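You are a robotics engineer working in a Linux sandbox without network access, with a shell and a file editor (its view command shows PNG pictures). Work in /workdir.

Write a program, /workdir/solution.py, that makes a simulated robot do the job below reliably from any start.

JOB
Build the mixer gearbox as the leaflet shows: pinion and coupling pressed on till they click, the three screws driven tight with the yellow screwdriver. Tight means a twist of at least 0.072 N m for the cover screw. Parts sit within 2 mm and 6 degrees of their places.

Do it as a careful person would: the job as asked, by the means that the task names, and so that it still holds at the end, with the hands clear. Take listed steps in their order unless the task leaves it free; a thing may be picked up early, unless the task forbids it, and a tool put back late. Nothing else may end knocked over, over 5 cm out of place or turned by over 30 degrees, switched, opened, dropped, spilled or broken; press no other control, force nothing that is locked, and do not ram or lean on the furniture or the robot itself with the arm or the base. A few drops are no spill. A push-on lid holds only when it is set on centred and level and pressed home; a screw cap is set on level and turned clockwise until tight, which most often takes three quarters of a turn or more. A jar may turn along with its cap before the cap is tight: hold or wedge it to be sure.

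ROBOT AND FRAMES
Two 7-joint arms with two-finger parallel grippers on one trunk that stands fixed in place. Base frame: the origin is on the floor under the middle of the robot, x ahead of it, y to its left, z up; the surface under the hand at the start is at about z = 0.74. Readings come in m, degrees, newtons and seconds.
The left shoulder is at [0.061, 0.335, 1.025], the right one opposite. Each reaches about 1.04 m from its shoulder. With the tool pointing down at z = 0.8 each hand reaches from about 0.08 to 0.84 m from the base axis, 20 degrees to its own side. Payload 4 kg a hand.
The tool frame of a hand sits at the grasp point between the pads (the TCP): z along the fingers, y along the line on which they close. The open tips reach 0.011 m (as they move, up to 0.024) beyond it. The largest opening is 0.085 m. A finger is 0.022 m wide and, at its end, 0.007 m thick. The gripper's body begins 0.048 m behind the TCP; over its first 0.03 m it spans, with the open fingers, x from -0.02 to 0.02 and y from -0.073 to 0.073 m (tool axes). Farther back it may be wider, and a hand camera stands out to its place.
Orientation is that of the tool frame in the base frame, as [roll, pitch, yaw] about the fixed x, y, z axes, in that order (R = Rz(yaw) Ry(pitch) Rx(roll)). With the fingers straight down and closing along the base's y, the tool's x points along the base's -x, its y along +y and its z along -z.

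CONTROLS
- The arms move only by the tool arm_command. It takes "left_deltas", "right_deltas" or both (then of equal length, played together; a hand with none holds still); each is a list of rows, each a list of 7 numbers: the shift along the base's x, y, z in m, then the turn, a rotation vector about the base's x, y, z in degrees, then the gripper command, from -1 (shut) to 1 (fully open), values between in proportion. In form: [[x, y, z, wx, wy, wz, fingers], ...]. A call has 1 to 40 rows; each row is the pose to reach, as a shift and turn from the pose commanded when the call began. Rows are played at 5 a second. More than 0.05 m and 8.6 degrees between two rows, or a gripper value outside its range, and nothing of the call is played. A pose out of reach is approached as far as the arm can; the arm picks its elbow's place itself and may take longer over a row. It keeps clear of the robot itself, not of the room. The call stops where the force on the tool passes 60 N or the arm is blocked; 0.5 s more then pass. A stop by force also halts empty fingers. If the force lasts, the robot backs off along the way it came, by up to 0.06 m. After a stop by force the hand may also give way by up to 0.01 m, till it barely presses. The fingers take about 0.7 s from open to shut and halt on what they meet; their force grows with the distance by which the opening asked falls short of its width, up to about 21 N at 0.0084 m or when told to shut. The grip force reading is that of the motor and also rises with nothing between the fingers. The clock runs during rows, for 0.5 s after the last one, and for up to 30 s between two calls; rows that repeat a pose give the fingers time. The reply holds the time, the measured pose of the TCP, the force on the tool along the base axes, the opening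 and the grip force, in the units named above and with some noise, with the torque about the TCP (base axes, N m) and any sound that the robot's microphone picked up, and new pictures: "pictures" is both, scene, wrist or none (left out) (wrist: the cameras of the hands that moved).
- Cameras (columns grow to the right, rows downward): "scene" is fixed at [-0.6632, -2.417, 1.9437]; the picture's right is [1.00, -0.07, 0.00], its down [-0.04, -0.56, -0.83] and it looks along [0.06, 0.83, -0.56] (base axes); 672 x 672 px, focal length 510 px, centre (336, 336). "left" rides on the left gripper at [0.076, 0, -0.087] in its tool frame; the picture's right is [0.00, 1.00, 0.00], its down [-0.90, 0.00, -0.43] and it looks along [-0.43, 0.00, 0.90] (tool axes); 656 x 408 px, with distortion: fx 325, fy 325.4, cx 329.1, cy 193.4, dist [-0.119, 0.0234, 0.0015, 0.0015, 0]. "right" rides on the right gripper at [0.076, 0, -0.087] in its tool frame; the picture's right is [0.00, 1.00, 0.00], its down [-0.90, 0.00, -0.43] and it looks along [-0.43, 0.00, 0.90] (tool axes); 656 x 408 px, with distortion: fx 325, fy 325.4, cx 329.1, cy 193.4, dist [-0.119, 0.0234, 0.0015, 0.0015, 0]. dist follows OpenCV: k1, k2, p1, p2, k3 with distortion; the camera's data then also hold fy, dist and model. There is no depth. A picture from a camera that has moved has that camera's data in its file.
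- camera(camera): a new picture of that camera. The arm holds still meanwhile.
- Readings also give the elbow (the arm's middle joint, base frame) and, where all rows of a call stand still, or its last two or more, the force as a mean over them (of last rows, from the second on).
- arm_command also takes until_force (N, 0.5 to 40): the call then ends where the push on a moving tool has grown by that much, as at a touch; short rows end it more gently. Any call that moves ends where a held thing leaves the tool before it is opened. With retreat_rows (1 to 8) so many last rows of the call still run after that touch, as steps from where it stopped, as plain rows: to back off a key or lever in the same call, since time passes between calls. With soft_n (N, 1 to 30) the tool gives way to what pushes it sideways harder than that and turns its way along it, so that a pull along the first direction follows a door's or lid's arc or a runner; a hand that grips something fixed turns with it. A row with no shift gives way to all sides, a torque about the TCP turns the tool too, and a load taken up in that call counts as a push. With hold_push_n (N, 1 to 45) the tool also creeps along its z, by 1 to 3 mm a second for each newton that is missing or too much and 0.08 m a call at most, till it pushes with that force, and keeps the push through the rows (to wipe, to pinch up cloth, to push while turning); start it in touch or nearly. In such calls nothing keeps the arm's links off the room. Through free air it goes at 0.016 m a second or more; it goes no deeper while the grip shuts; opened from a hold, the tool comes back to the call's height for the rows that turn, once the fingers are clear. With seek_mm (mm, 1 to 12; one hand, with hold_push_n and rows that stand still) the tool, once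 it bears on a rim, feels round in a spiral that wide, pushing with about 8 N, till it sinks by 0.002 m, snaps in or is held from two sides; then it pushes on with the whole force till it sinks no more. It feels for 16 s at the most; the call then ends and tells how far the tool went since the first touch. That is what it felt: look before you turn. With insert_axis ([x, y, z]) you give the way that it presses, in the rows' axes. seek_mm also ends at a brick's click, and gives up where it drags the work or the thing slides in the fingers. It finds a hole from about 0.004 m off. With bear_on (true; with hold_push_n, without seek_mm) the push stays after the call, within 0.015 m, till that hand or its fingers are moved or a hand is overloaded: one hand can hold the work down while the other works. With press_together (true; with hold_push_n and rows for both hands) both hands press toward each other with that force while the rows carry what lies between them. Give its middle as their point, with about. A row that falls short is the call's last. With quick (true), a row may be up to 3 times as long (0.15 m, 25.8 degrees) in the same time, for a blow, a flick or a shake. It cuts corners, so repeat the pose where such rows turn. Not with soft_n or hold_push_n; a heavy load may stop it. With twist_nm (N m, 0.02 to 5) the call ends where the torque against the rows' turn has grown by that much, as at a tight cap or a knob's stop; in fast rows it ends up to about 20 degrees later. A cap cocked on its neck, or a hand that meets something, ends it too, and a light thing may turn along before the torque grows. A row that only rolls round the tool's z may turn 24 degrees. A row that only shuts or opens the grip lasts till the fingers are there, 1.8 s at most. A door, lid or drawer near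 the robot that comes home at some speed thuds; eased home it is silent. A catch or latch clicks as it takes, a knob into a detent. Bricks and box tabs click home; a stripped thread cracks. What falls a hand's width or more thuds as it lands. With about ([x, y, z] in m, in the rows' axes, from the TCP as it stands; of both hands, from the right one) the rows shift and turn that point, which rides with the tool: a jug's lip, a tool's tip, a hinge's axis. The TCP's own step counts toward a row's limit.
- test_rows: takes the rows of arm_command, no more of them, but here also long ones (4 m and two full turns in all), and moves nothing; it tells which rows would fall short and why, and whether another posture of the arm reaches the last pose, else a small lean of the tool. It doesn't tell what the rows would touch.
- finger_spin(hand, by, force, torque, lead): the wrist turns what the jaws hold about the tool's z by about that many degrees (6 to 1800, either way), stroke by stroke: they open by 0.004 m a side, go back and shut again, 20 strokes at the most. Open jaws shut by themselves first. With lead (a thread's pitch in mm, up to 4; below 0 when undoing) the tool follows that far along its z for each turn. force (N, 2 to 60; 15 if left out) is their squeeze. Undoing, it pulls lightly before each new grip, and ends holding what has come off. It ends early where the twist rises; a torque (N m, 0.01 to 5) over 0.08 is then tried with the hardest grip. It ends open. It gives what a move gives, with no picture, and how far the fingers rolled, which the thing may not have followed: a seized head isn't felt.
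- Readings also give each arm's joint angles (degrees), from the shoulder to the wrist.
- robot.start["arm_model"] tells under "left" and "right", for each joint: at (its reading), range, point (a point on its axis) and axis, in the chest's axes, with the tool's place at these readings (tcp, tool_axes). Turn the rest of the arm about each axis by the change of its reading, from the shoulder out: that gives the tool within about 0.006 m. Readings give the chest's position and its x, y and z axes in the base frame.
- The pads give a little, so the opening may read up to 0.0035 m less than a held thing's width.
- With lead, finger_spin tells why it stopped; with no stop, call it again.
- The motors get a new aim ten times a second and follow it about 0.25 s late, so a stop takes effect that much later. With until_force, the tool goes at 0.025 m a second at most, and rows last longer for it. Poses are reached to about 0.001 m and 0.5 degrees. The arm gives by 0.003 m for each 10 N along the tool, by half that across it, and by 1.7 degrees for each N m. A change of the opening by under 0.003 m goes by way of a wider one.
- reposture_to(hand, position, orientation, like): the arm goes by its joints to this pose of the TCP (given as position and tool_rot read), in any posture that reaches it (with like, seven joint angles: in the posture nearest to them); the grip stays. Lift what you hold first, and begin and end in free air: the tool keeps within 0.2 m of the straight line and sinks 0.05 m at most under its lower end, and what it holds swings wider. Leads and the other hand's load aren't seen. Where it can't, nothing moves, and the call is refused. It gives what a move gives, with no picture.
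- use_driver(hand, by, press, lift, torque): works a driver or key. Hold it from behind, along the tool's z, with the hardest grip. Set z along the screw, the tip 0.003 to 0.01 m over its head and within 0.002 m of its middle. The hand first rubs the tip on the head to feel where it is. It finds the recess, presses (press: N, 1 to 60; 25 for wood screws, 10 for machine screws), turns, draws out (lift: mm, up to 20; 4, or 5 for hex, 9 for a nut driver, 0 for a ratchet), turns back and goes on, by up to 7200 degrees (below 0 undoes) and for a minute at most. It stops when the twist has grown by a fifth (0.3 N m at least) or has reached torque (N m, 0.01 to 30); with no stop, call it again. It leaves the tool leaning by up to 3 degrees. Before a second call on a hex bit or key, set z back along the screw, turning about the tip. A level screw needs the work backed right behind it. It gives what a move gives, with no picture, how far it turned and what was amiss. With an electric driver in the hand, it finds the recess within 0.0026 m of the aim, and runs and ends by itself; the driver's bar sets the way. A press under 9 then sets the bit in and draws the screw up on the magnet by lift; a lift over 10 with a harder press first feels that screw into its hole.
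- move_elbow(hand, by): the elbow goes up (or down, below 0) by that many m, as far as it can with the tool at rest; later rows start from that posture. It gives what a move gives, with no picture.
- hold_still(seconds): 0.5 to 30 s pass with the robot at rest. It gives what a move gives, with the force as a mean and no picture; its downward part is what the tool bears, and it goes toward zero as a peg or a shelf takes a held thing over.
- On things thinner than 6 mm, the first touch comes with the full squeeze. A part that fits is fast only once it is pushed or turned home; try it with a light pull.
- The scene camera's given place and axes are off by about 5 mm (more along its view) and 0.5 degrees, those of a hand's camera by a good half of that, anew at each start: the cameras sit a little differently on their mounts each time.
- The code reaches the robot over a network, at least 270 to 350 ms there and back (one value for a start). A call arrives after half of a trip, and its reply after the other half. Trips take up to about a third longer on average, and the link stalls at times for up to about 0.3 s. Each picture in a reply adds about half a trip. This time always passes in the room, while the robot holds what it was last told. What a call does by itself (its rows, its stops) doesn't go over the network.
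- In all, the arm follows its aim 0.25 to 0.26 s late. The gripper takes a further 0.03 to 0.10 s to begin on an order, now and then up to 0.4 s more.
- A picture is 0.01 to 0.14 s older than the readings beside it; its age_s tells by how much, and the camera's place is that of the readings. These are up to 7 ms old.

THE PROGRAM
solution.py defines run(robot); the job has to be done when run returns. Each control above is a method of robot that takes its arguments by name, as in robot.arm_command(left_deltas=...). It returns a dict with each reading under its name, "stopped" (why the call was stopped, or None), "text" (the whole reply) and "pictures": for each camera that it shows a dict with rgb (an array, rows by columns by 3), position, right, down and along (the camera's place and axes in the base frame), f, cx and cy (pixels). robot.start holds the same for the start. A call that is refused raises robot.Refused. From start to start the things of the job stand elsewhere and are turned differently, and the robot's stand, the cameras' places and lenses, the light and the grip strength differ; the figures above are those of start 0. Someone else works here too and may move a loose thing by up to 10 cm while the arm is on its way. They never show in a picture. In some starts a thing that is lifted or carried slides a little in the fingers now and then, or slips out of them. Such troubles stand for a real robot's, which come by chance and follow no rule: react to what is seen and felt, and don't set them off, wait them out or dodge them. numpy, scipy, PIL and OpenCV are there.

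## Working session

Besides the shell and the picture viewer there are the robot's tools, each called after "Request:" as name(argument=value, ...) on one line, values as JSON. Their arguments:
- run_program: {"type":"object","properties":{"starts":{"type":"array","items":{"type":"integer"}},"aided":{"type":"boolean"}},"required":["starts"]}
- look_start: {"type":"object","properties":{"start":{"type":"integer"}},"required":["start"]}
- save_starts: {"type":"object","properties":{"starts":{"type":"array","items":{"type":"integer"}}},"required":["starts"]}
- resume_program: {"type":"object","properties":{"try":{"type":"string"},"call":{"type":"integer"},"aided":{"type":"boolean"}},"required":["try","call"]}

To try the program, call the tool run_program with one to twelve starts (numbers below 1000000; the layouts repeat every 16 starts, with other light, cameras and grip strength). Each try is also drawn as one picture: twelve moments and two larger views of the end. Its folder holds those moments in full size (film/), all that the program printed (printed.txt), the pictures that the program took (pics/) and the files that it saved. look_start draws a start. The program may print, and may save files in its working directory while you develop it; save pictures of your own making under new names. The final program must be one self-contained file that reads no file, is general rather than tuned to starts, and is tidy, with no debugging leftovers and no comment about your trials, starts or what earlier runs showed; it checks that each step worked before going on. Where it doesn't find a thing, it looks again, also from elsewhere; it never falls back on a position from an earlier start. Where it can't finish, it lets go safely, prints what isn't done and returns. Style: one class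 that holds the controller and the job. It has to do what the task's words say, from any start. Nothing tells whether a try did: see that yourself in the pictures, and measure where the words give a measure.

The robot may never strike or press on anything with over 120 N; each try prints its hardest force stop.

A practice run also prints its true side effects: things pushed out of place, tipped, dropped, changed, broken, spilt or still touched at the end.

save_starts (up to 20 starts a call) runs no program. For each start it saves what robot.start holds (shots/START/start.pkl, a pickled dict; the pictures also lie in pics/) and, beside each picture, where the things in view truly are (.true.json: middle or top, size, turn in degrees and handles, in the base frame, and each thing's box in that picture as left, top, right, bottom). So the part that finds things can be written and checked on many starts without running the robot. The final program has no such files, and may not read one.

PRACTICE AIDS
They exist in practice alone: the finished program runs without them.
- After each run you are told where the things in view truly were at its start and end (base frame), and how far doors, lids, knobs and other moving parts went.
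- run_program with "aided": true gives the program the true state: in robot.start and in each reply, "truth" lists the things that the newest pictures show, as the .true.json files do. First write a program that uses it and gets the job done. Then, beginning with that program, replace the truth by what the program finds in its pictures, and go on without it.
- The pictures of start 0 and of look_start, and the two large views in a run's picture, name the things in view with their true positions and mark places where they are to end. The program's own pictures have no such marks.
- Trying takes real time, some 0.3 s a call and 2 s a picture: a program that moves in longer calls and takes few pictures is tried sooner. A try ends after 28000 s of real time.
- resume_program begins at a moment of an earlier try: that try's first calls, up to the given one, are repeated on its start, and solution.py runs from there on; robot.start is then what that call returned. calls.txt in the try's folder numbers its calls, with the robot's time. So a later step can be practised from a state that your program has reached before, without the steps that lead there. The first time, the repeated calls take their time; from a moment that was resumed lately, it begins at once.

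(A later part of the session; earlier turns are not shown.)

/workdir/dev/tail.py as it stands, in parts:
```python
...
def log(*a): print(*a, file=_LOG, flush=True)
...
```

Request:
run_program(starts=[4,7,8,9,10,12,14,0,1,2,11,15], aided=true)

```text
start 4: the program ran to its end; ended at 742 s after 300 calls; force stops 0; side effects: gear screw1 is still touched; picture: runs/024_start4/film.png
truly, at the start (base frame, m): white gear middle [0.713, 0.274, 0.763], turned -152.0 degrees; blue gear middle [0.431, 0.102, 0.767], turned -128.0 degrees; black gear middle [0.522, 0.316, 0.78], turned 36.0 degrees; long bush middle [0.598, -0.113, 0.763], turned 37.0 degrees; short bush middle [0.405, -0.194, 0.759], turned 102.0 degrees; ball bearing middle [0.725, -0.026, 0.759], turned -150.0 degrees; gearbox cover middle [0.625, -0.23, 0.772], turned -90.0 degrees; brass pinion middle [0.605, 0.319, 0.763], turned 179.0 degrees; cover screw middle [0.504, -0.146, 0.763], turned 178.0 degrees; cover screw middle [0.39, -0.082, 0.743], turned -84.0 degrees; cover screw middle [0.714, -0.152, 0.763], turned 91.0 degrees; drive coupling middle [0.365, 0.048, 0.75], turned -104.0 degrees; cross screwdriver middle [0.46, -0.265, 0.769], turned -90.0 degrees; gear case middle [0.59, 0.0, 0.802], turned -90.0 degrees; green work board middle [0.565, 0.0, 0.752], turned -90.0 degrees
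truly, at the end (base frame, m): black gear middle [0.59, -0.047, 0.836], turned -21.0 degrees; gearbox cover middle [0.59, -0.001, 0.855], turned -90.0 degrees; cover screw middle [0.783, 0.483, 1.498], turned 97.0 degrees; drive coupling middle [0.365, 0.048, 0.75], turned -104.0 degrees; cross screwdriver middle [0.46, -0.265, 0.769], turned -90.0 degrees
Trouble: the arm cannot change its posture.
Trouble: arm_command was refused: row 1 steps farther than a row can; nothing moved.
Trouble: arm_command was refused: row 1 steps farther than a row can; nothing moved.
Trouble: arm_command was refused: row 1 steps farther than a row can; nothing moved.
Trouble: arm_command was refused: row 1 steps farther than a row can; nothing moved.
Trouble: arm_command was refused: row 1 steps farther than a row can; nothing moved.
Trouble: arm_command was refused: row 1 steps farther than a row can; nothing moved.
Trouble: arm_command was refused: row 1 steps farther than a row can; nothing moved.
Trouble: arm_command was refused: row 1 steps farther than a row can; nothing moved.
Trouble: arm_command was refused: row 1 steps farther than a row can; nothing moved.
Trouble: arm_command was refused: row 1 steps farther than a row can; nothing moved.
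Trouble: arm_command was refused: row 1 steps farther than a row can; nothing moved.
Not done: mounting the screw, driving the screws tight, mounting the coupling.

start 7: the program ran to its end; ended at 2400 s after 1060 calls; force stops 0; side effects: none; picture: runs/024_start7/film.png
truly, at the start (base frame, m): white gear middle [0.463, 0.122, 0.763], turned -162.0 degrees; blue gear middle [0.383, 0.261, 0.754], turned 110.0 degrees; black gear middle [0.703, 0.271, 0.78], turned 65.0 degrees; long bush middle [0.691, -0.077, 0.763], turned 162.0 degrees; short bush middle [0.575, 0.299, 0.759], turned 154.0 degrees; ball bearing middle [0.408, -0.004, 0.759], turned -112.0 degrees; gearbox cover middle [0.625, -0.13, 0.772], turned -90.0 degrees; brass pinion middle [0.506, 0.213, 0.763], turned 38.0 degrees; cover screw middle [0.54, -0.013, 0.763], turned -168.0 degrees; cover screw middle [0.376, 0.034, 0.749], turned 110.0 degrees; cover screw middle [0.498, -0.16, 0.763], turned -105.0 degrees; drive coupling middle [0.7, -0.028, 0.764], turned 0.0 degrees; gear case middle [0.59, 0.1, 0.802], turned -90.0 degrees; cross screwdriver middle [0.46, -0.165, 0.769], turned -90.0 degrees; green work board middle [0.565, 0.1, 0.752], turned -90.0 degrees
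truly, at the end (base frame, m): black gear middle [0.589, 0.054, 0.836], turned 13.0 degrees; ball bearing middle [0.589, 0.055, 0.841], turned 174.0 degrees; gearbox cover middle [0.59, 0.1, 0.855], turned -90.0 degrees; cover screw middle [0.623, 0.031, 0.846], turned 153.0 degrees; cover screw middle [0.555, 0.031, 0.846], turned 70.0 degrees; cover screw middle [0.59, 0.175, 0.846], turned -137.0 degrees; drive coupling middle [0.591, 0.056, 0.863], turned 50.0 degrees
The gearbox is built.

start 8: the program ran to its end; ended at 7015 s after 3134 calls; force stops 0; side effects: none; picture: runs/024_start8/film.png
truly, at the start (base frame, m): white gear middle [0.282, 0.004, 0.756], turned -164.0 degrees; blue gear middle [0.59, 0.177, 0.767], turned -63.0 degrees; black gear middle [0.275, 0.14, 0.765], turned 19.0 degrees; long bush middle [0.618, -0.084, 0.763], turned -145.0 degrees; short bush middle [0.399, -0.047, 0.759], turned -179.0 degrees; ball bearing middle [0.45, -0.21, 0.759], turned 92.0 degrees; gearbox cover middle [0.512, -0.238, 0.772], turned 32.0 degrees; brass pinion middle [0.552, 0.114, 0.763], turned 70.0 degrees; cover screw middle [0.32, -0.137, 0.763], turned -167.0 degrees; cover screw middle [0.584, -0.12, 0.763], turned -169.0 degrees; cover screw middle [0.302, -0.061, 0.763], turned -112.0 degrees; drive coupling middle [0.454, 0.068, 0.764], turned -79.0 degrees; gear case middle [0.49, -0.05, 0.802], turned -90.0 degrees; green work board middle [0.465, -0.05, 0.752], turned -90.0 degrees; cross screwdriver middle [0.36, -0.315, 0.769], turned -90.0 degrees; leaflet middle [0.795, -0.095, 0.873], turned -101.0 degrees
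truly, at the end (base frame, m): gearbox cover middle [0.489, -0.049, 0.855], turned -90.0 degrees; brass pinion middle [0.49, 0.003, 0.819], turned 50.0 degrees; cover screw middle [0.49, 0.026, 0.846], turned -7.0 degrees; drive coupling middle [0.49, -0.097, 0.863], turned -70.0 degrees; cross screwdriver middle [0.362, -0.309, 0.767], turned -86.0 degrees
Trouble: the white gear is not where it was seen.
Trouble: the cover does not go onto its seat.
Trouble: a screw does not get tight.
Trouble: a screw does not get tight.
Trouble: a screw does not get tight.
Trouble: the screwdriver is not in the fingers as it should be.
The gearbox is built.

start 9: the program ran to its end; ended at 2626 s after 1136 calls; force stops 0; side effects: none; picture: runs/024_start9/film.png
truly, at the start (base frame, m): white gear middle [0.333, 0.01, 0.756], turned 16.0 degrees; blue gear middle [0.371, 0.277, 0.767], turned -10.0 degrees; black gear middle [0.605, 0.129, 0.78], turned 168.0 degrees; long bush middle [0.503, 0.323, 0.763], turned 59.0 degrees; short bush middle [0.463, 0.09, 0.759], turned 171.0 degrees; ball bearing middle [0.65, 0.209, 0.759], turned 30.0 degrees; gearbox cover middle [0.601, -0.215, 0.769], turned 175.0 degrees; brass pinion middle [0.365, 0.108, 0.763], turned 171.0 degrees; cover screw middle [0.411, -0.054, 0.763], turned -65.0 degrees; cover screw middle [0.387, -0.081, 0.763], turned -45.0 degrees; cover screw middle [0.347, -0.179, 0.749], turned -145.0 degrees; drive coupling middle [0.453, -0.236, 0.764], turned -179.0 degrees; gear case middle [0.54, 0.0, 0.802], turned -90.0 degrees; cross screwdriver middle [0.41, -0.265, 0.769], turned -90.0 degrees; green work board middle [0.515, 0.0, 0.752], turned -90.0 degrees
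truly, at the end (base frame, m): black gear middle [0.539, -0.045, 0.836], turned -104.0 degrees; gearbox cover middle [0.54, 0.001, 0.855], turned -90.0 degrees; cover screw middle [0.573, -0.068, 0.846], turned -96.0 degrees; cover screw middle [0.539, 0.076, 0.846], turned -79.0 degrees; cover screw middle [0.505, -0.068, 0.846], turned 179.0 degrees; drive coupling middle [0.538, -0.047, 0.863], turned -120.0 degrees; cross screwdriver middle [0.412, -0.267, 0.769], turned -90.0 degrees
Trouble: the fingers met something beside the screw.
The gearbox is built.

start 10: the program ran to its end; ended at 8961 s after 3920 calls; force stops 0; side effects: none; picture: runs/024_start10/film.png
truly, at the start (base frame, m): white gear middle [0.355, 0.2, 0.763], turned -180.0 degrees; blue gear middle [0.357, 0.295, 0.767], turned -103.0 degrees; black gear middle [0.454, 0.33, 0.78], turned 77.0 degrees; long bush middle [0.559, 0.143, 0.763], turned -131.0 degrees; short bush middle [0.552, -0.076, 0.759], turned 63.0 degrees; ball bearing middle [0.464, 0.173, 0.759], turned -168.0 degrees; gearbox cover middle [0.565, -0.262, 0.768], turned -96.0 degrees; brass pinion middle [0.575, 0.043, 0.763], turned -21.0 degrees; cover screw middle [0.357, 0.048, 0.763], turned 77.0 degrees; cover screw middle [0.338, -0.085, 0.763], turned -85.0 degrees; cover screw middle [0.389, 0.061, 0.763], turned -51.0 degrees; drive coupling middle [0.406, -0.201, 0.764], turned -94.0 degrees; gear case middle [0.49, 0.05, 0.802], turned -90.0 degrees; cross screwdriver middle [0.36, -0.215, 0.769], turned -90.0 degrees; green work board middle [0.465, 0.05, 0.752], turned -90.0 degrees; leaflet middle [0.767, 0.082, 0.873], turned -96.0 degrees
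truly, at the end (base frame, m): gearbox cover middle [0.489, 0.052, 0.855], turned -90.0 degrees; brass pinion middle [0.49, 0.103, 0.819], turned -81.0 degrees; cover screw middle [0.49, 0.126, 0.846], turned -84.0 degrees; drive coupling middle [0.406, -0.2, 0.764], turned -94.0 degrees
Trouble: the move was stopped: stopped in row 8 (left hand): the held thing left the tool; the commanded pose is now the measured one.
Trouble: the screwdriver has shifted in the fingers.
Trouble: a screw does not get tight.
Trouble: the move was stopped: stopped in row 7 (right hand): the held thing left the tool; the commanded pose is now the measured one.
Trouble: a screw does not get tight.
Trouble: a screw does not get tight.
Trouble: a screw does not get tight.
Trouble: the screwdriver is not in the fingers as it should be.
Trouble: the move was stopped: stopped in row 1 (right hand): the held thing left the tool; the commanded pose is now the measured one.
Trouble: a screw does not get tight.
Trouble: a screw does not get tight.
Not done: driving the screws tight, mounting the coupling.

start 12: the program ran to its end; ended at 177 s after 70 calls; force stops 0; side effects: gear pinion is still touched; picture: runs/024_start12/film.png
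truly, at the start (base frame, m): white gear middle [0.665, 0.289, 0.763], turned 54.0 degrees; blue gear middle [0.537, 0.273, 0.767], turned -59.0 degrees; black gear middle [0.656, 0.097, 0.78], turned 146.0 degrees; long bush middle [0.567, 0.193, 0.763], turned -39.0 degrees; short bush middle [0.623, -0.196, 0.759], turned -26.0 degrees; ball bearing middle [0.552, 0.149, 0.759], turned 35.0 degrees; gearbox cover middle [0.709, -0.351, 0.77], turned -102.0 degrees; brass pinion middle [0.438, 0.024, 0.747], turned -95.0 degrees; cover screw middle [0.719, -0.097, 0.763], turned -68.0 degrees; cover screw middle [0.754, -0.004, 0.763], turned 123.0 degrees; cover screw middle [0.436, -0.056, 0.749], turned -57.0 degrees; drive coupling middle [0.479, -0.039, 0.764], turned -110.0 degrees; cross screwdriver middle [0.51, -0.315, 0.769], turned -90.0 degrees; gear case middle [0.64, -0.05, 0.802], turned -90.0 degrees; green work board middle [0.615, -0.05, 0.752], turned -90.0 degrees
truly, at the end (base frame, m): white gear middle [0.665, 0.289, 0.763], turned 54.0 degrees; blue gear middle [0.537, 0.273, 0.767], turned -59.0 degrees; black gear middle [0.656, 0.097, 0.78], turned 146.0 degrees; long bush middle [0.567, 0.193, 0.763], turned -39.0 degrees; ball bearing middle [0.552, 0.149, 0.759], turned 35.0 degrees; gearbox cover middle [0.709, -0.351, 0.77], turned -102.0 degrees; brass pinion middle [0.779, 0.498, 1.504], turned 169.0 degrees; cover screw middle [0.436, -0.056, 0.749], turned -57.0 degrees; drive coupling middle [0.479, -0.039, 0.764], turned -110.0 degrees; cross screwdriver middle [0.51, -0.315, 0.769], turned -90.0 degrees
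Trouble: the arm cannot change its posture.
Trouble: arm_command was refused: row 1 steps farther than a row can; nothing moved.
Trouble: arm_command was refused: row 1 steps farther than a row can; nothing moved.
Trouble: arm_command was refused: row 1 steps farther than a row can; nothing moved.
Trouble: arm_command was refused: row 1 steps farther than a row can; nothing moved.
Trouble: arm_command was refused: row 1 steps farther than a row can; nothing moved.
Trouble: arm_command was refused: row 1 steps farther than a row can; nothing moved.
Trouble: arm_command was refused: row 1 steps farther than a row can; nothing moved.
Trouble: arm_command was refused: row 1 steps farther than a row can; nothing moved.
Trouble: arm_command was refused: row 1 steps farther than a row can; nothing moved.
Trouble: arm_command was refused: row 1 steps farther than a row can; nothing moved.
Trouble: arm_command was refused: row 1 steps farther than a row can; nothing moved.
Not done: mounting the pinion, mounting the white gear, mounting the blue gear, mounting the black gear, mounting the long bush, mounting the short bush, mounting the bearing, mounting the cover, mounting the screw, mounting the screw, mounting the screw, driving the screws tight, mounting the coupling.

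start 14: the program ran to its end; ended at 2461 s after 1082 calls; force stops 0; side effects: none; picture: runs/024_start14/film.png
truly, at the start (base frame, m): white gear middle [0.783, 0.253, 0.763], turned -107.0 degrees; blue gear middle [0.798, 0.021, 0.767], turned 97.0 degrees; black gear middle [0.508, 0.176, 0.78], turned -12.0 degrees; long bush middle [0.609, 0.146, 0.763], turned -167.0 degrees; short bush middle [0.627, 0.324, 0.759], turned 8.0 degrees; ball bearing middle [0.569, -0.122, 0.759], turned 134.0 degrees; gearbox cover middle [0.725, -0.23, 0.772], turned -90.0 degrees; brass pinion middle [0.665, 0.255, 0.763], turned -29.0 degrees; cover screw middle [0.52, -0.025, 0.763], turned -35.0 degrees; cover screw middle [0.617, 0.035, 0.763], turned -169.0 degrees; cover screw middle [0.505, -0.127, 0.763], turned -57.0 degrees; drive coupling middle [0.504, 0.077, 0.764], turned -179.0 degrees; cross screwdriver middle [0.56, -0.265, 0.769], turned -90.0 degrees; gear case middle [0.69, 0.0, 0.802], turned -90.0 degrees; green work board middle [0.665, 0.0, 0.752], turned -90.0 degrees
truly, at the end (base frame, m): black gear middle [0.689, -0.046, 0.836], turned 19.0 degrees; gearbox cover middle [0.689, 0.0, 0.855], turned -90.0 degrees; cover screw middle [0.689, 0.075, 0.846], turned 163.0 degrees; cover screw middle [0.655, -0.069, 0.846], turned -96.0 degrees; drive coupling middle [0.687, -0.046, 0.863], turned -180.0 degrees; cross screwdriver middle [0.563, -0.257, 0.769], turned -90.0 degrees
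The gearbox is built.

start 0: the program ran to its end; ended at 2588 s after 1134 calls; force stops 0; side effects: none; picture: runs/024_start0/film.png
truly, at the start (base frame, m): white gear middle [0.492, 0.011, 0.763], turned 68.0 degrees; blue gear middle [0.468, 0.285, 0.767], turned 115.0 degrees; black gear middle [0.583, 0.326, 0.78], turned -118.0 degrees; long bush middle [0.734, -0.055, 0.763], turned -89.0 degrees; ball bearing middle [0.43, 0.074, 0.745], turned -72.0 degrees; gearbox cover middle [0.641, -0.235, 0.772], turned 13.0 degrees; brass pinion middle [0.568, -0.083, 0.763], turned -55.0 degrees; cover screw middle [0.765, -0.139, 0.763], turned 7.0 degrees; cover screw middle [0.515, 0.065, 0.763], turned 179.0 degrees; cover screw middle [0.76, -0.204, 0.763], turned 28.0 degrees; drive coupling middle [0.462, 0.153, 0.764], turned 168.0 degrees; gear case middle [0.64, 0.0, 0.802], turned -90.0 degrees; cross screwdriver middle [0.51, -0.265, 0.769], turned -90.0 degrees; green work board middle [0.615, 0.0, 0.752], turned -90.0 degrees
truly, at the end (base frame, m): black gear middle [0.64, -0.046, 0.836], turned -175.0 degrees; gearbox cover middle [0.64, 0.0, 0.855], turned -89.0 degrees; cover screw middle [0.606, -0.069, 0.846], turned -33.0 degrees; cross screwdriver middle [0.506, -0.25, 0.769], turned -90.0 degrees
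Trouble: the screwdriver has shifted in the fingers.
The gearbox is built.

start 1: the program ran to its end; ended at 519 s after 214 calls; force stops 0; side effects: gear short is still touched; picture: runs/024_start1/film.png
truly, at the start (base frame, m): white gear middle [0.676, 0.207, 0.763], turned -105.0 degrees; blue gear middle [0.401, 0.262, 0.767], turned -85.0 degrees; black gear middle [0.651, 0.306, 0.78], turned -29.0 degrees; long bush middle [0.589, 0.399, 0.763], turned -45.0 degrees; short bush middle [0.394, -0.112, 0.746], turned -90.0 degrees; ball bearing middle [0.5, 0.251, 0.759], turned 25.0 degrees; gearbox cover middle [0.653, -0.185, 0.772], turned 12.0 degrees; brass pinion middle [0.547, 0.387, 0.763], turned 38.0 degrees; cover screw middle [0.541, 0.171, 0.763], turned 23.0 degrees; cover screw middle [0.696, -0.033, 0.763], turned -176.0 degrees; cover screw middle [0.469, -0.091, 0.763], turned -51.0 degrees; drive coupling middle [0.505, 0.126, 0.764], turned 53.0 degrees; cross screwdriver middle [0.46, -0.215, 0.769], turned -90.0 degrees; gear case middle [0.59, 0.05, 0.802], turned -90.0 degrees; green work board middle [0.565, 0.05, 0.752], turned -90.0 degrees
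truly, at the end (base frame, m): white gear middle [0.59, 0.072, 0.819], turned -33.0 degrees; blue gear middle [0.59, 0.04, 0.823], turned -154.0 degrees; black gear middle [0.59, 0.004, 0.836], turned -90.0 degrees; long bush middle [0.591, 0.072, 0.837], turned -72.0 degrees; short bush middle [0.764, -0.514, 1.521], turned 100.0 degrees; ball bearing middle [0.5, 0.251, 0.759], turned 25.0 degrees; gearbox cover middle [0.653, -0.185, 0.772], turned 12.0 degrees; brass pinion middle [0.59, 0.102, 0.819], turned 82.0 degrees; cover screw middle [0.541, 0.171, 0.763], turned 23.0 degrees; cover screw middle [0.696, -0.033, 0.763], turned -176.0 degrees; cover screw middle [0.469, -0.091, 0.763], turned -51.0 degrees; drive coupling middle [0.505, 0.126, 0.764], turned 53.0 degrees
Trouble: the white gear is not where it was seen.
Trouble: the arm cannot change its posture.
Trouble: arm_command was refused: row 1 steps farther than a row can; nothing moved.
Trouble: arm_command was refused: row 1 steps farther than a row can; nothing moved.
Trouble: arm_command was refused: row 1 steps farther than a row can; nothing moved.
Trouble: arm_command was refused: row 1 steps farther than a row can; nothing moved.
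Trouble: arm_command was refused: row 1 steps farther than a row can; nothing moved.
Trouble: arm_command was refused: row 1 steps farther than a row can; nothing moved.
Trouble: arm_command was refused: row 1 steps farther than a row can; nothing moved.
Trouble: arm_command was refused: row 1 steps farther than a row can; nothing moved.
Trouble: arm_command was refused: row 1 steps farther than a row can; nothing moved.
Trouble: arm_command was refused: row 1 steps farther than a row can; nothing moved.
Trouble: arm_command was refused: row 1 steps farther than a row can; nothing moved.
Not done: mounting the short bush, mounting the bearing, mounting the cover, mounting the screw, mounting the screw, mounting the screw, driving the screws tight, mounting the coupling.

start 2: the program ran to its end; ended at 2396 s after 1052 calls; force stops 0; side effects: none; picture: runs/024_start2/film.png
truly, at the start (base frame, m): white gear middle [0.485, -0.02, 0.757], turned -83.0 degrees; blue gear middle [0.534, 0.143, 0.767], turned 10.0 degrees; black gear middle [0.764, 0.241, 0.78], turned 99.0 degrees; long bush middle [0.773, 0.187, 0.763], turned 152.0 degrees; short bush middle [0.619, -0.16, 0.759], turned 176.0 degrees; ball bearing middle [0.646, -0.409, 0.759], turned 47.0 degrees; gearbox cover middle [0.75, -0.277, 0.772], turned -64.0 degrees; brass pinion middle [0.701, 0.299, 0.763], turned 36.0 degrees; cover screw middle [0.53, -0.058, 0.763], turned -170.0 degrees; cover screw middle [0.537, -0.166, 0.763], turned 124.0 degrees; drive coupling middle [0.508, -0.241, 0.764], turned -41.0 degrees; cross screwdriver middle [0.56, -0.315, 0.769], turned -90.0 degrees; gear case middle [0.69, -0.05, 0.802], turned -90.0 degrees; green work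 board middle [0.665, -0.05, 0.752], turned -90.0 degrees
truly, at the end (base frame, m): white gear middle [0.69, -0.028, 0.819], turned -33.0 degrees; blue gear middle [0.69, -0.06, 0.823], turned 70.0 degrees; black gear middle [0.69, -0.096, 0.836], turned 52.0 degrees; long bush middle [0.69, -0.029, 0.837], turned 142.0 degrees; short bush middle [0.69, -0.06, 0.841], turned -149.0 degrees; gearbox cover middle [0.689, -0.05, 0.855], turned -90.0 degrees; brass pinion middle [0.69, 0.002, 0.819], turned -25.0 degrees; cover screw middle [0.656, -0.119, 0.846], turned 6.0 degrees; cover screw middle [0.724, -0.119, 0.846], turned 138.0 degrees; cover screw middle [0.69, 0.025, 0.846], turned 59.0 degrees; drive coupling middle [0.691, -0.098, 0.863], turned -49.0 degrees; cross screwdriver middle [0.562, -0.319, 0.769], turned -91.0 degrees
The gearbox is built.

start 11: the program ran to its end; ended at 2715 s after 1164 calls; force stops 0; side effects: none; picture: runs/024_start11/film.png
truly, at the start (base frame, m): white gear middle [0.473, 0.216, 0.763], turned 149.0 degrees; blue gear middle [0.74, 0.202, 0.767], turned 88.0 degrees; black gear middle [0.63, 0.242, 0.78], turned -70.0 degrees; long bush middle [0.539, 0.263, 0.763], turned 78.0 degrees; short bush middle [0.558, 0.18, 0.759], turned -111.0 degrees; ball bearing middle [0.46, -0.231, 0.759], turned 80.0 degrees; gearbox cover middle [0.697, -0.306, 0.772], turned -34.0 degrees; brass pinion middle [0.671, 0.141, 0.763], turned 129.0 degrees; cover screw middle [0.442, 0.061, 0.749], turned -44.0 degrees; cover screw middle [0.559, -0.347, 0.763], turned 51.0 degrees; drive coupling middle [0.497, -0.027, 0.764], turned -163.0 degrees; cross screwdriver middle [0.51, -0.315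, 0.769], turned -90.0 degrees; gear case middle [0.64, -0.05, 0.802], turned -90.0 degrees; green work board middle [0.615, -0.05, 0.752], turned -90.0 degrees
truly, at the end (base frame, m): gearbox cover middle [0.64, -0.05, 0.855], turned -90.0 degrees; brass pinion middle [0.64, 0.002, 0.819], turned -162.0 degrees; cover screw middle [0.64, 0.025, 0.846], turned 20.0 degrees; drive coupling middle [0.638, -0.097, 0.863], turned -170.0 degrees; cross screwdriver middle [0.51, -0.315, 0.769], turned -90.0 degrees
Trouble: the bearing does not go onto its seat.
Trouble: the screwdriver is not back at its place.
Trouble: the screwdriver is not back at its place.
The gearbox is built.

start 15: the program ran to its end; ended at 2743 s after 1100 calls; force stops 0; side effects: none; picture: runs/024_start15/film.png
truly, at the start (base frame, m): white gear middle [0.65, 0.109, 0.763], turned -109.0 degrees; blue gear middle [0.515, 0.088, 0.767], turned -155.0 degrees; black gear middle [0.521, -0.003, 0.78], turned 124.0 degrees; long bush middle [0.718, 0.219, 0.763], turned 140.0 degrees; short bush middle [0.6, 0.092, 0.759], turned -137.0 degrees; ball bearing middle [0.603, 0.006, 0.759], turned 37.0 degrees; gearbox cover middle [0.725, -0.33, 0.772], turned -90.0 degrees; brass pinion middle [0.593, -0.218, 0.763], turned -131.0 degrees; cover screw middle [0.675, 0.016, 0.763], turned 133.0 degrees; cover screw middle [0.749, -0.213, 0.763], turned 143.0 degrees; cover screw middle [0.811, -0.367, 0.763], turned -14.0 degrees; drive coupling middle [0.793, -0.03, 0.764], turned 42.0 degrees; cross screwdriver middle [0.56, -0.365, 0.769], turned -90.0 degrees; gear case middle [0.69, -0.1, 0.802], turned -90.0 degrees; green work board middle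 [0.665, -0.1, 0.752], turned -90.0 degrees
truly, at the end (base frame, m): gearbox cover middle [0.689, -0.1, 0.855], turned -91.0 degrees; brass pinion middle [0.689, -0.048, 0.819], turned -141.0 degrees; cover screw middle [0.689, -0.025, 0.846], turned 78.0 degrees; drive coupling middle [0.793, -0.03, 0.764], turned 42.0 degrees; cross screwdriver middle [0.563, -0.365, 0.769], turned -91.0 degrees
Trouble: there is no way to grip the coupling.
Trouble: there is no way to grip the coupling.
Trouble: there is no way to grip the coupling.
Trouble: there is no way to grip the coupling.
Trouble: there is no way to grip the coupling.
Trouble: there is no way to grip the coupling.
Trouble: there is no way to grip the coupling.
Trouble: there is no way to grip the coupling.
Trouble: there is no way to grip the coupling.
Trouble: there is no way to grip the coupling.
Not done: mounting the coupling.
```

```bash
cd /workdir; for s in 12 1; do echo == $s; grep -B3 -A22 -m1 "?? refused" runs/024_start$s/log.txt | sed 's/reposture_to was refused: //; s/F \[.*\] w/w/' | cut -c1-200; done; grep -h "?? refused" runs/024*/log.txt | sed 's/\[.*//' | sort | uniq -c; grep -c "swung high True" runs/024*/log.txt
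```

```text
== 12
   studied v19 pinion at [-201.6   74.2] was e3.7 t88: m0.47 e9.1 err [ 0.9 -0.   1.1] tilt 96/95 
   seen v20 pinion m0.42 e5.0 err [-0.2  0.3  1.1] tilt 96/95
   grasp l44/-10 w 9.1/11.9 open 26 held [-19.8  -0.   26.5] plan [-20.5  -0.   23.3] q [  5  44 -68  98  54  69  88]
  ?? refused it found no way there; nothing moved [  76   60   14   55 -131  -92   63] [-12  25 -31  82  13  77 -19]
     #45 t158 reposture_to l {} [ 613.   146.  1097.6] w9.1 q [  43   43    0   56 -130  -96   68]  []
     #46 t161 reposture_to l {} [ 602.1  398.3 1142.9] w9.1 q [  12   29   -8   66 -132  -91   64]  []
     #47 t163 reposture_to l {} [ 474.3  590.1 1236.7] w9.1 q [ -20   15  -19   71 -131  -91   64]  []
     #48 t166 reposture_to l {} [ 634.7  628.3 1396.4] w9.1 q [ -18   14  -16   71 -104  -56   47]  []
     #49 t169 reposture_to l {} [ 746.9  503.3 1507.8] w9.1 q [-18  14 -16  71 -74 -22  29]  []
  ?? refused it found no way there; nothing moved [-18  14 -16  71 -74 -22  29] [-20  14 -20  72 -45  10  14]
  ?? refused it found no way there; nothing moved [-18  14 -16  71 -74 -22  29] [-20  14 -20  72 -16  44  -3]
  ?? refused it found no way there; nothing moved [-18  14 -16  71 -74 -22  29] [-20  14 -20  72  13  77 -19]
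  ?? refused it found no way there; nothing moved [-18  14 -16  71 -74 -22  29] [-12  25 -31  82  13  77 -19]
   swung high False
     #50 t172 reposture_to l {} [ 750.1  494.8 1506. ] w9.1 q [-18  14 -17  72 -74 -21  28]  []
  ?? refused it found no way there; nothing moved [-18  14 -17  72 -74 -21  28] [-20  14 -20  72 -49  16  17]
  ?? refused it found no way there; nothing moved [-18  14 -17  72 -74 -21  28] [-20  14 -20  72 -25  55   4]
  ?? refused it found no way there; nothing moved [-18  14 -17  72 -74 -21  28] [-20  14 -20  72   0  94  -8]
  ?? refused it found no way there; nothing moved [-18  14 -17  72 -74 -21  28] [ 8 21  0 65  0 94 -8]
   swung high False
  !! set_down #50 v20: the arm cannot change its posture
  ?? refused arm_command was refused: row 1 steps farther than a row can; nothing moved [-16  16  22  97  -6  68  40] [0]
  !! recover #50 v20: arm_command was refused: row 1 steps farther than a row can; nothing moved
  ?? refused arm_command was refused: row 1 steps farther than a row can; nothing moved [-16  16  22  97  -6  68  40] [0]
  !! recover #50 v20: arm_command was refused: row 1 steps farther than a row can; nothing moved
  ?? refused arm_command was refused: row 1 steps farther than a row can; nothing moved [-16  16  22  97  -6  68  40] [0]
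== 1
   studied v41 short bush at [-195.5 -162.1] was e4.6 t89: m0.53 e7.7 err [0.  0.7 0.7] tilt 89/90 
   seen v42 short bush m0.59 e5.9 err [-0.8  1.   0.7] tilt 89/90
   grasp r326/-5 w 11.8/12.1 open 26 held [-11.4  -0.   22.9] plan [-12.2  -0.   21.8] q [ 14  20 -29 112  17  48 129]
  ?? refused it found no way there; nothing moved [  80   64    3   48 -122  -96   63] [-12  25 -31  82  13  77 -19]
     #179 t484 reposture_to r {} [ 615.4  -88.9 1090.6] w11.8 q [  46   46   -5   55 -122  -96   64]  []
     #180 t487 reposture_to r {} [ 613.4 -394.8 1178.4] w11.8 q [  12   31  -13   64 -122  -95   63]  []
     #181 t489 reposture_to r {} [ 449.4 -620.7 1272.8] w11.8 q [ -20   14  -19   72 -122  -95   64]  []
     #182 t492 reposture_to r {} [ 617.5 -644.6 1424.5] w11.8 q [-19  14 -17  72 -96 -60  46]  []
     #183 t495 reposture_to r {} [ 739.1 -511.1 1522.7] w11.8 q [-20  15 -19  71 -68 -26  30]  []
  ?? refused it found no way there; nothing moved [-20  15 -19  71 -68 -26  30] [-20  14 -20  72 -41   8  14]
  ?? refused it found no way there; nothing moved [-20  15 -19  71 -68 -26  30] [-20  14 -20  72 -14  43  -3]
  ?? refused it found no way there; nothing moved [-20  15 -19  71 -68 -26  30] [-20  14 -20  72  13  77 -19]
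  ?? refused it found no way there; nothing moved [-20  15 -19  71 -68 -26  30] [-12  25 -31  82  13  77 -19]
   swung high False
     #184 t498 reposture_to r {} [ 740.8 -508.3 1521.4] w11.8 q [-20  15 -19  72 -67 -25  28]  []
  ?? refused it found no way there; nothing moved [-20  15 -19  72 -67 -25  28] [-20  14 -20  72 -46  14  17]
  ?? refused it found no way there; nothing moved [-20  15 -19  72 -67 -25  28] [-20  14 -20  72 -23  54   5]
  ?? refused it found no way there; nothing moved [-20  15 -19  72 -67 -25  28] [-20  14 -20  72   0  94  -8]
  ?? refused it found no way there; nothing moved [-20  15 -19  72 -67 -25  28] [ 8 21  0 65  0 94 -8]
   swung high False
  !! set_down #184 v42: the arm cannot change its posture
  ?? refused arm_command was refused: row 1 steps farther than a row can; nothing moved [-20  14 -19  72 -67 -25  29] [0]
  !! recover #185 v42: arm_command was refused: row 1 steps farther than a row can; nothing moved
  ?? refused arm_command was refused: row 1 steps farther than a row can; nothing moved [-20  14 -19  72 -67 -25  29] [0]
  !! recover #186 v42: arm_command was refused: row 1 steps farther than a row can; nothing moved
  ?? refused arm_command was refused: row 1 steps farther than a row can; nothing moved [-20  14 -19  72 -67 -25  29] [0]
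     33   ?? refused arm_command was refused: row 1 steps farther than a row can; nothing moved 
     31   ?? refused reposture_to was refused: it found no way there; nothing moved 
runs/024_start0/log.txt:2
runs/024_start1/log.txt:0
runs/024_start10/log.txt:0
runs/024_start11/log.txt:0
runs/024_start12/log.txt:0
runs/024_start14/log.txt:0
runs/024_start15/log.txt:0
runs/024_start2/log.txt:0
runs/024_start4/log.txt:0
runs/024_start7/log.txt:0
runs/024_start8/log.txt:0
runs/024_start9/log.txt:0
```

```bash
cd /workdir; grep -v '^     #' runs/024_start10/log.txt | sed -n '/screwdriver m/,$p' | cut -c1-140 | awk '/   S v/{n++; if(n%3!=1 && $0 !~ /STOP/) next} {print}' | head -75
```

```text
   seen v48 screwdriver m0.46 e10.2 err [ 0.5 -2.2 -2.9] tilt 86/0
   grasp r58/56(20, True) w 32.3/33.0 open 47 held [ 76.   -0.  148.2] plan [ 76.8  -0.  147.9] q [  40   51  -26   87 -141 -103   10]
   gauged [ 75.5  -0.2 151.8]
   S v50 over -3.1 rz 856.7 drift [-1.7 -0.5  4.2] head m0.38 [0. 0.] sw 76  scr [1.1 0.1] -48.0 0.86 0
   gauged [ 76.7  -0.3 150.2]
   S v54 over 0.1 rz 853.8 drift [ 2.4 -0.6  0.9] head m0.38 [ 0.  -0.1] sw 69  scr [0.9 1.4] 86.0 0.859 0
   S v57 over 0.2 rz 853.5 drift [ 4.8 -1.4 -0.5] head m0.44 [-0.3 -0.1] sw 65  scr [0.7 0.4] 178.0 0.859 0
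   S v60 over 0.2 rz 853.2 drift [ 4.9 -2.4 -0.6] head m0.40 [-0.2 -0.2] sw 71  scr [1.1 0.3] -92.0 0.858 0
   S v63 over 0.0 rz 852.8 drift [ 5.3 -2.6 -0.9] head m0.42 [ 0.1 -0.2] sw 66  scr [1.2 0.3] -2.0 0.857 0
   S v66 over 0.1 rz 852.4 drift [ 4.8 -2.6 -0.5] head m0.42 [ 0.  -0.2] sw 72  scr [1.1 0.1] 88.0 0.857 0
   S v69 over 0.2 rz 852.1 drift [ 5.6 -2.4 -1. ] head m0.47 [ 0.1 -0.1] sw 66  scr [1.1 0. ] 177.0 0.856 0
   gauged [ 75.4  -1.5 150.1]
   S v73 over -3.1 rz 851.7 drift [-0.8 -1.3  1.9] head m0.48 [0. 0.] sw 77  scr [1.  0.1] -93.0 0.856 0
   gauged [ 76.8  -0.8 147.6]
   S v77 over -4.2 rz 851.7 drift [-2.1 -0.5  0.9] head m0.48 [-0.  -0.1] sw 69  scr [ 1.1 -0.2] -3.0 0.855 0
   gauged [ 75.4  -0.8 146.5]
   S v79 over -3.4 rz 851.7 drift [-1.9 -0.5 -1.1] head m0.50 [0. 0.] sw 67 STOP scr [ 1.  -0.4] -16.0 0.855 0
   gauged [ 74.9  -0.8 147.8]
   S v81 over -4.2 rz 851.7 drift [-1.6 -0.6 -0.3] head m0.45 [0. 0.] sw 66 STOP scr [ 1.5 -0.5] -69.0 0.855 0
   gauged [ 75.3  -0.6 149.7]
   S v83 over -6.8 rz 851.7 drift [-2.1 -0.6  2.1] head m0.51 [0. 0.] sw 66 STOP scr [ 1.  -0.3] -79.0 0.855 0
TIGHT t1329 rt1940 #553
   gauged [ 75.4  -0.4 152.4]
   gauged [ 77.7  -1.1 149.9]
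   gauged [ 78.8  -1.  146.2]
   S v89 over -5.5 rz 851.7 drift [ 2.5 -0.8 -2. ] head m0.27 [0. 0.] sw 68  scr [-0.  -3.8] 74.0 0.86 0
   gauged [ 80.1  -1.2 144.2]
   gauged [ 80.8  -0.7 141.8]
   gauged [ 82.6  -0.6 138.6]
   S v95 over -0.6 rz 851.7 drift [ 6.4 -1.  -9.7] head m0.28 [0. 0.] sw 78  scr [ 0.4 -4.2] 74.0 0.86 0
   S v98 over 1.8 rz 851.7 drift [ 19.8  -0.7 -19.3] head m0.33 [0.3 1.7] sw 76 STOP scr [ 0.8 -1.4] 28.0 0.86 0
   gauged [102.1  -0.3 124.3]
   S v101 over 2.5 rz 853.8 drift [ 25.3  -0.2 -23.6] head m0.00 [-3.  -1.5] sw 78 STOP scr [2.1 1.3] -103.0 0.859 0
   gauged [102.4  -0.5 126.4]
   S v103 over -0.7 rz 856.1 drift [ 25.7  -0.6 -21.6] head m0.00 [-3.  -1.5] sw 79 STOP scr [2.1 1.3] -133.0 0.859 0
   S v104 over 0.4 rz 855.2 drift [ 27.3  -0.  -23.1] head m0.00 [-3.  -1.5] sw 80 STOP scr [2.1 1.3] -146.0 0.859 0
   S v105 over 0.0 rz 855.2 drift [ 29.3  -0.7 -25. ] head m0.00 [-3.  -1.5] sw 82 STOP scr [2.1 1.3] -154.0 0.859 0
   S v106 over 0.4 rz 855.1 drift [ 30.6  -0.3 -26.2] head m0.00 [-3.  -1.5] sw 82 STOP scr [2.1 1.3] -157.0 0.859 0
   S v107 over 0.1 rz 855.1 drift [ 31.8  -0.5 -27.3] head m0.00 [-3.  -1.5] sw 83 STOP scr [2.1 1.3] -158.0 0.859 0
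  !! take_aim #710 v108: the screwdriver has shifted in the fingers
   set down r58/56(20, True) [ 360.7 -151.8  777.9]
stock pling(-83,-249)14 river(-127,-265)t86_16
   seen v117 screwdriver m0.44 e9.6 err [ 0.8 -2.4 -2.9] tilt 86/0
   grasp r57/56(20, True) w 33.2/33.0 open 47 held [ 75.4  -0.  148.1] plan [ 76.8  -0.  147.9] q [  40   51  -26   86 -142 -104   10]
   gauged [ 75.3  -0.2 151.9]
   gauged [ 76.8  -0.1 151.4]
   S v121 over -0.4 rz 852.7 drift [ 0.1 -0.2  3.4] head m0.42 [0. 0.] sw 72  scr [1.2 1.5] 171.0 0.859 0
   S v124 over -2.6 rz 852.0 drift [-1.7 -0.8  4.5] head m0.38 [-0.1 -0. ] sw 64  scr [1.1 1.8] -106.0 0.859 0
   gauged [ 76.4  -1.  151.2]
   gauged [ 77.7  -1.4 150.3]
   gauged [ 78.3  -1.5 149. ]
   S v130 over -1.1 rz 851.7 drift [ 1.8 -1.8  0.9] head m0.44 [0. 0.] sw 71  scr [0.7 2. ] -17.0 0.858 0
   S v133 over -1.8 rz 851.7 drift [ 3.5 -1.6 -0.1] head m0.46 [-0.  -0.1] sw 64  scr [1.3 1.5] 73.0 0.857 0
   S v136 over -2.0 rz 851.7 drift [ 4.  -2.2 -0.4] head m0.44 [ 0.1 -0. ] sw 71  scr [1.2 0.4] 164.0 0.857 0
   gauged [ 81.   -2.2 147.5]
   gauged [ 80.5  -1.7 143.6]
   S v141 over 0.2 rz 852.7 drift [ 4.4 -1.6 -4.8] head m0.46 [-0.  -0.5] sw 76  scr [ 1.1 -0.7] -106.0 0.856 0
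   gauged [ 71.   -0.8 148.8]
   gauged [ 72.   -1.  147.7]
   S v146 over -4.6 rz 851.7 drift [-4.6 -0.5 -0.3] head m0.47 [0. 0.] sw 65  scr [ 0.9 -0.7] -15.0 0.856 0
   gauged [ 72.6  -1.  147. ]
   gauged [ 73.8  -0.9 143.9]
   gauged [ 74.6  -0.8 142.6]
   S v152 over -1.3 rz 851.7 drift [-2.1 -0.9 -5.4] head m0.53 [0. 0.] sw 74  scr [ 0.9 -1.2] 79.0 0.855 0
   S v153 over -1.6 rz 851.7 drift [-1.3 -0.5 -5.8] head m0.48 [0.  0.1] sw 74 STOP scr [-0.1 -1.2] 69.0 0.855 0
   S v154 over -1.5 rz 851.7 drift [-0.6 -0.7 -6.2] head m0.48 [ 0.2 -0. ] sw 73 STOP scr [ 0.1 -0.2] 60.0 0.855 0
   S v155 over -1.9 rz 851.7 drift [ 0.1 -0.4 -6.6] head m0.53 [-0.1  0. ] sw 72 STOP scr [ 0.  -0.2] 53.0 0.855 0
TIGHT t2272 rt3090 #983
   gauged [ 76.9  -0.8 144.5]
   gauged [ 78.7  -1.  142.8]
   S v160 over 3.0 rz 852.1 drift [ 1.2 -1.  -4.7] head m0.27 [-0.7 -1.8] sw 66  scr [ 0.7 -2.4] 168.0 0.86 0
   gauged [ 77.8  -1.2 141.9]
   gauged [ 80.3  -0.7 140.3]
   gauged [ 83.2  -0.8 138.7]
   S v166 over -7.2 rz 851.7 drift [ 6.8 -1.1 -9.5] head m0.25 [0. 0.] sw 72  scr [-0.2 -4.2] 104.0 0.859 0
```

```bash
cd /workdir; sed -n '/screwdriver m/,$p' runs/024_start10/log.txt | sed "s/arm_command r {'hold_push_n': //; s/, 'twist_nm': 0.1//; s/ \[\]$//" | cut -c1-140 | sed -n '3,12p;50,84p'
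```

```text
     #301 t789 reposture_to r {} [ 491.5  117.9 1110.9] F [-0.1, -0.5, -1.0] T [-0.02, 0.02, 0.01] w32.3 q [   6   56  -94   57 -131  -84   
     #305 t798 3} [ 491.7  101.1 1020.2] F [0.0, 0.1, -0.5] T [0.01, -0.02, -0.03] w32.3 q [  -1   62  -93   72 -127  -73   23] 
   gauged [ 75.5  -0.2 151.8]
     #312 t810 6} [ 485.6  124.  1023. ] F [-2.1, -0.4, 5.4] T [-0.05, 0.31, -0.01] w32.1 q [  35   42  -48   70 -120  -79  -90] 
   S v50 over -3.1 rz 856.7 drift [-1.7 -0.5  4.2] head m0.38 [0. 0.] sw 76  scr [1.1 0.1] -48.0 0.86 0
     #315 t819 3} [ 492.5  100.9 1019.5] F [-0.9, -1.4, -0.3] T [-0.03, -0.03, -0.02] w32.1 q [  -1   60  -90   72 -130  -72   25] 
   gauged [ 76.7  -0.3 150.2]
     #325 t836 6} [ 484.4  125.6 1022.5] F [0.0, -1.4, 4.2] T [-0.24, -0.01, -0.02] w32.1 q [  38   41  -44   70 -122  -77  -89] 
   S v52 over 0.6 rz 853.5 drift [ 0.  -0.3  2.3] head m0.34 [0. 0.] sw 73  scr [0.9 1.6] -94.0 0.86 0
     #333 t854 6} [ 484.5  125.1 1022.5] F [0.7, -1.5, 4.8] T [-0.26, -0.05, 0.0] w32.1 q [  39   40  -41   71 -123  -76  -89] 
     #488 t1186 6} [ 487.9  125.6 1016.8] F [-1.4, -3.6, 4.1] T [-0.53, 0.06, 0.0] w31.9 q [  41   39  -33   70 -131  -72  -84] 
   S v71 over -3.9 rz 851.8 drift [-1.7 -1.2  3.4] head m0.51 [-0.2 -0. ] sw 63  scr [ 1.1 -0.1] -3.0 0.856 0
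     #491 t1196 3} [ 488.2  105.4 1018.8] F [0.2, -0.4, -1.5] T [0.02, -0.05, -0.01] w31.9 q [   0   55  -79   71 -142  -67   31] 
   gauged [ 75.4  -1.5 150.1]
     #495 t1201 move_elbow r {} [ 489.6  116.1 1033.6] F [-0.5, -0.4, -1.4] T [0.0, -0.01, 0.06] w31.9 q [   2   62  -94   69 -126  -76   22
     #498 t1208 6} [ 483.3  125.2 1016.4] F [0.0, 0.2, 4.8] T [-0.01, -0.05, -0.01] w31.9 q [  35   43  -51   72 -117  -79  -92] 
   S v73 over -3.1 rz 851.7 drift [-0.8 -1.3  1.9] head m0.48 [0. 0.] sw 77  scr [1.  0.1] -93.0 0.856 0
     #501 t1218 3} [ 489.8  102.4 1017.2] F [0.1, -1.2, -1.1] T [0.04, 0.0, -0.01] w31.9 q [  -1   62  -92   72 -128  -72   24] 
   gauged [ 76.8  -0.8 147.6]
     #508 t1230 6} [ 482.2  125.7 1016.4] F [1.3, 0.6, 5.1] T [-0.06, -0.08, 0.0] w31.9 q [  37   41  -46   72 -120  -77  -91] 
   S v75 over -1.5 rz 851.7 drift [-0.1 -0.9 -0.3] head m0.48 [0. 0.] sw 74  scr [1.1 0. ] 175.0 0.855 0
     #516 t1248 6} [ 481.1  125.8 1016.3] F [0.8, 0.1, 5.2] T [0.02, -0.23, -0.01] w31.9 q [  38   40  -43   73 -121  -75  -91] 
   S v76 over -1.5 rz 851.7 drift [ 0.6 -1.1 -0.7] head m0.45 [-0.  -0.3] sw 72  scr [ 1.1 -0.1] 87.0 0.855 0
     #522 t1262 6} [ 484.3  125.7 1013.8] F [0.5, -1.7, 4.8] T [-0.1, -0.23, 0.04] w31.9 q [  39   40  -41   71 -124  -75  -89] 
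   S v77 over -4.2 rz 851.7 drift [-2.1 -0.5  0.9] head m0.48 [-0.  -0.1] sw 69  scr [ 1.1 -0.2] -3.0 0.855 0
     #525 t1272 3} [ 489.   102.3 1015.7] F [0.8, -0.4, -0.8] T [-0.01, 0.0, -0.01] w31.9 q [   0   58  -84   72 -135  -69   27] 
   gauged [ 75.4  -0.8 146.5]
     #533 t1285 6} [ 483.7  122.  1012.9] F [-1.0, 0.2, 1.2] T [-0.02, -0.07, -0.03] w31.9 q [  30   35  -45   82 -125  -60  -72] stopped in
   S v79 over -3.4 rz 851.7 drift [-1.9 -0.5 -1.1] head m0.50 [0. 0.] sw 67 STOP scr [ 1.  -0.4] -16.0 0.855 0
     #536 t1295 3} [ 490.1  101.7 1016.4] F [0.0, -1.0, -1.1] T [0.02, 0.01, 0.02] w31.9 q [  -1   57  -84   73 -137  -68   29] 
   gauged [ 74.9  -0.8 147.8]
     #542 t1305 6} [ 483.8  123.7 1013. ] F [-0.1, 0.6, 1.7] T [0.04, -0.14, -0.02] w31.9 q [  35   36  -40   79 -126  -63  -77] stopped in 
   S v81 over -4.2 rz 851.7 drift [-1.6 -0.6 -0.3] head m0.45 [0. 0.] sw 66 STOP scr [ 1.5 -0.5] -69.0 0.855 0
     #545 t1315 3} [ 489.3  101.8 1018.2] F [-0.7, -1.1, -1.2] T [-0.02, 0.05, 0.02] w31.9 q [  -1   56  -82   73 -139  -66   29] 
   gauged [ 75.3  -0.6 149.7]
     #552 t1325 6} [ 490.9  115.7 1012.4] F [0.4, -2.2, 0.2] T [-0.22, 0.02, 0.03] w31.9 q [   1   51  -76   78 -137  -59   12] stopped in r
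   S v83 over -6.8 rz 851.7 drift [-2.1 -0.6  2.1] head m0.51 [0. 0.] sw 66 STOP scr [ 1.  -0.3] -79.0 0.855 0
TIGHT t1329 rt1940 #553
     #555 t1333 reposture_to r {} [ 523.5  -28.3 1111.7] F [0.2, 0.2, -1.0] T [0.03, 0.03, 0.0] w31.9 q [ -18   55 -101   72 -132  -81   20]
     #559 t1342 3} [ 515.8  -13.1 1020.8] F [-0.5, 0.5, -1.0] T [-0.03, 0.0, -0.01] w31.9 q [ -18   60  -96   84 -128  -70   15] 
   gauged [ 75.4  -0.4 152.4]
     #567 t1355 6} [ 519.6  -19.9 1012.1] F [-2.1, -4.2, 5.4] T [-0.73, 0.3, -0.01] w31.9 q [  19   35  -50   84 -123  -75  -96] 
   S v85 over -14.5 rz 856.7 drift [-1.6 -0.7  4.6] head m0.40 [0. 0.] sw 75  scr [ 0.8 -0.2] 74.0 0.86 0
     #570 t1365 3} [ 516.4  -12.2 1019.7] F [-0.4, 0.1, -0.4] T [-0.01, 0.0, 0.03] w31.9 q [ -18   58  -93   84 -132  -68   18] 
   gauged [ 77.7  -1.1 149.9]
```

```bash
cd /workdir; cat > /tmp/l1.py <<'E'
import re,glob
from collections import Counter
C=Counter()
for f in sorted(glob.glob('/workdir/runs/02[1-4]*/log.txt')):
    last={}
    for l in open(f):
        m=re.search(r'#\d+ t\d+ (\w+) ([lr]) .* w([\d.]+) q \[([^\]]+)\]',l); g=re.search(r'grasp ([lr]).* w ([\d.]+)/.* q \[([^\]]+)\]',l)
        if g: last[g[1]]=([int(x) for x in g[3].split()],True); continue
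        if 'set down' in l or 'insert ' in l: last={h:(q,False) for h,(q,_) in last.items()}
        if m:
            q=[int(x) for x in m[4].split()]; h=m[2]; p,held=last.get(h,(None,False))
            if m[1]=='reposture_to' and p and p[5]*q[5]<0:
                C[held]+=1
                if held and float(m[3])<60 and float(m[3])>1: print(f[14:-8],h,m[3],p,q)
            last[h]=(q,held)
print(C)
E
python /tmp/l1.py | tail -12; grep -B12 -m1 "swung high" runs/024_start0/log.txt | sed 's/reposture_to was refused: //; s/F \[.*\] w/w/' | cut -c1-170
```

```text
023_start12 l 25.6 [59, 58, 20, 126, -86, -48, -4] [-12, 25, -30, 81, 13, 77, -19]
024_start1 r 11.8 [14, 20, -29, 112, 17, 48, 129] [46, 46, -5, 55, -122, -96, 64]
024_start12 l 9.1 [5, 44, -68, 98, 54, 69, 88] [43, 43, 0, 56, -130, -96, 68]
024_start4 l 8.8 [22, 49, -59, 82, 42, 73, 89] [44, 45, 11, 56, -131, -92, 71]
Counter({False: 132, True: 5})
  ?? refused it found no way there; nothing moved [  49   56   28   19  170 -118 -128] [  10   55  -94   48  -90 -113  -80]
  ?? refused it found no way there; nothing moved [  49   56   28   19  170 -118 -128] [  14   35    4   45  170 -118 -128]
  ?? refused it found no way there; nothing moved [  49   56   28   19  170 -118 -128] [ -20   14  -20   72  170 -118 -128]
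     #325 t861 reposture_to l {} [ 347.5  154.4 1279.6] w32.9 q [ -21   15  -20   71  133 -118 -120]  []
     #326 t864 reposture_to l {} [ 337.6   95.3 1446. ] w32.2 q [ -22   15  -22   71   96 -116 -114]  []
     #327 t867 reposture_to l {} [ 325.9  148.5 1614.4] w32.2 q [ -22   15  -21   71   59 -116 -108]  []
     #328 t870 reposture_to l {} [ 317.4  293.3 1717. ] w32.2 q [ -22   15  -22   72   21 -115 -101]  []
     #329 t873 reposture_to l {} [ 318.1  473.  1711.4] w32.2 q [ -21   15  -20   72  -16 -114  -94]  []
     #330 t876 reposture_to l {} [ 328.9  613.4 1598.6] w32.2 q [ -20   15  -19   71  -54 -113  -87]  []
     #331 t879 reposture_to l {} [ 345.3  656.5 1423.8] w32.2 q [ -20   14  -19   71  -91 -112  -80]  []
     #332 t882 reposture_to l {} [ 621.8  400.4 1261.9] w31.7 q [  -4   35  -54   59  -92 -111  -80]  []
     #333 t885 reposture_to l {} [ 631.9   72.7 1111. ] w31.7 q [  11   55  -90   47  -92 -111  -80]  []
   swung high True
```

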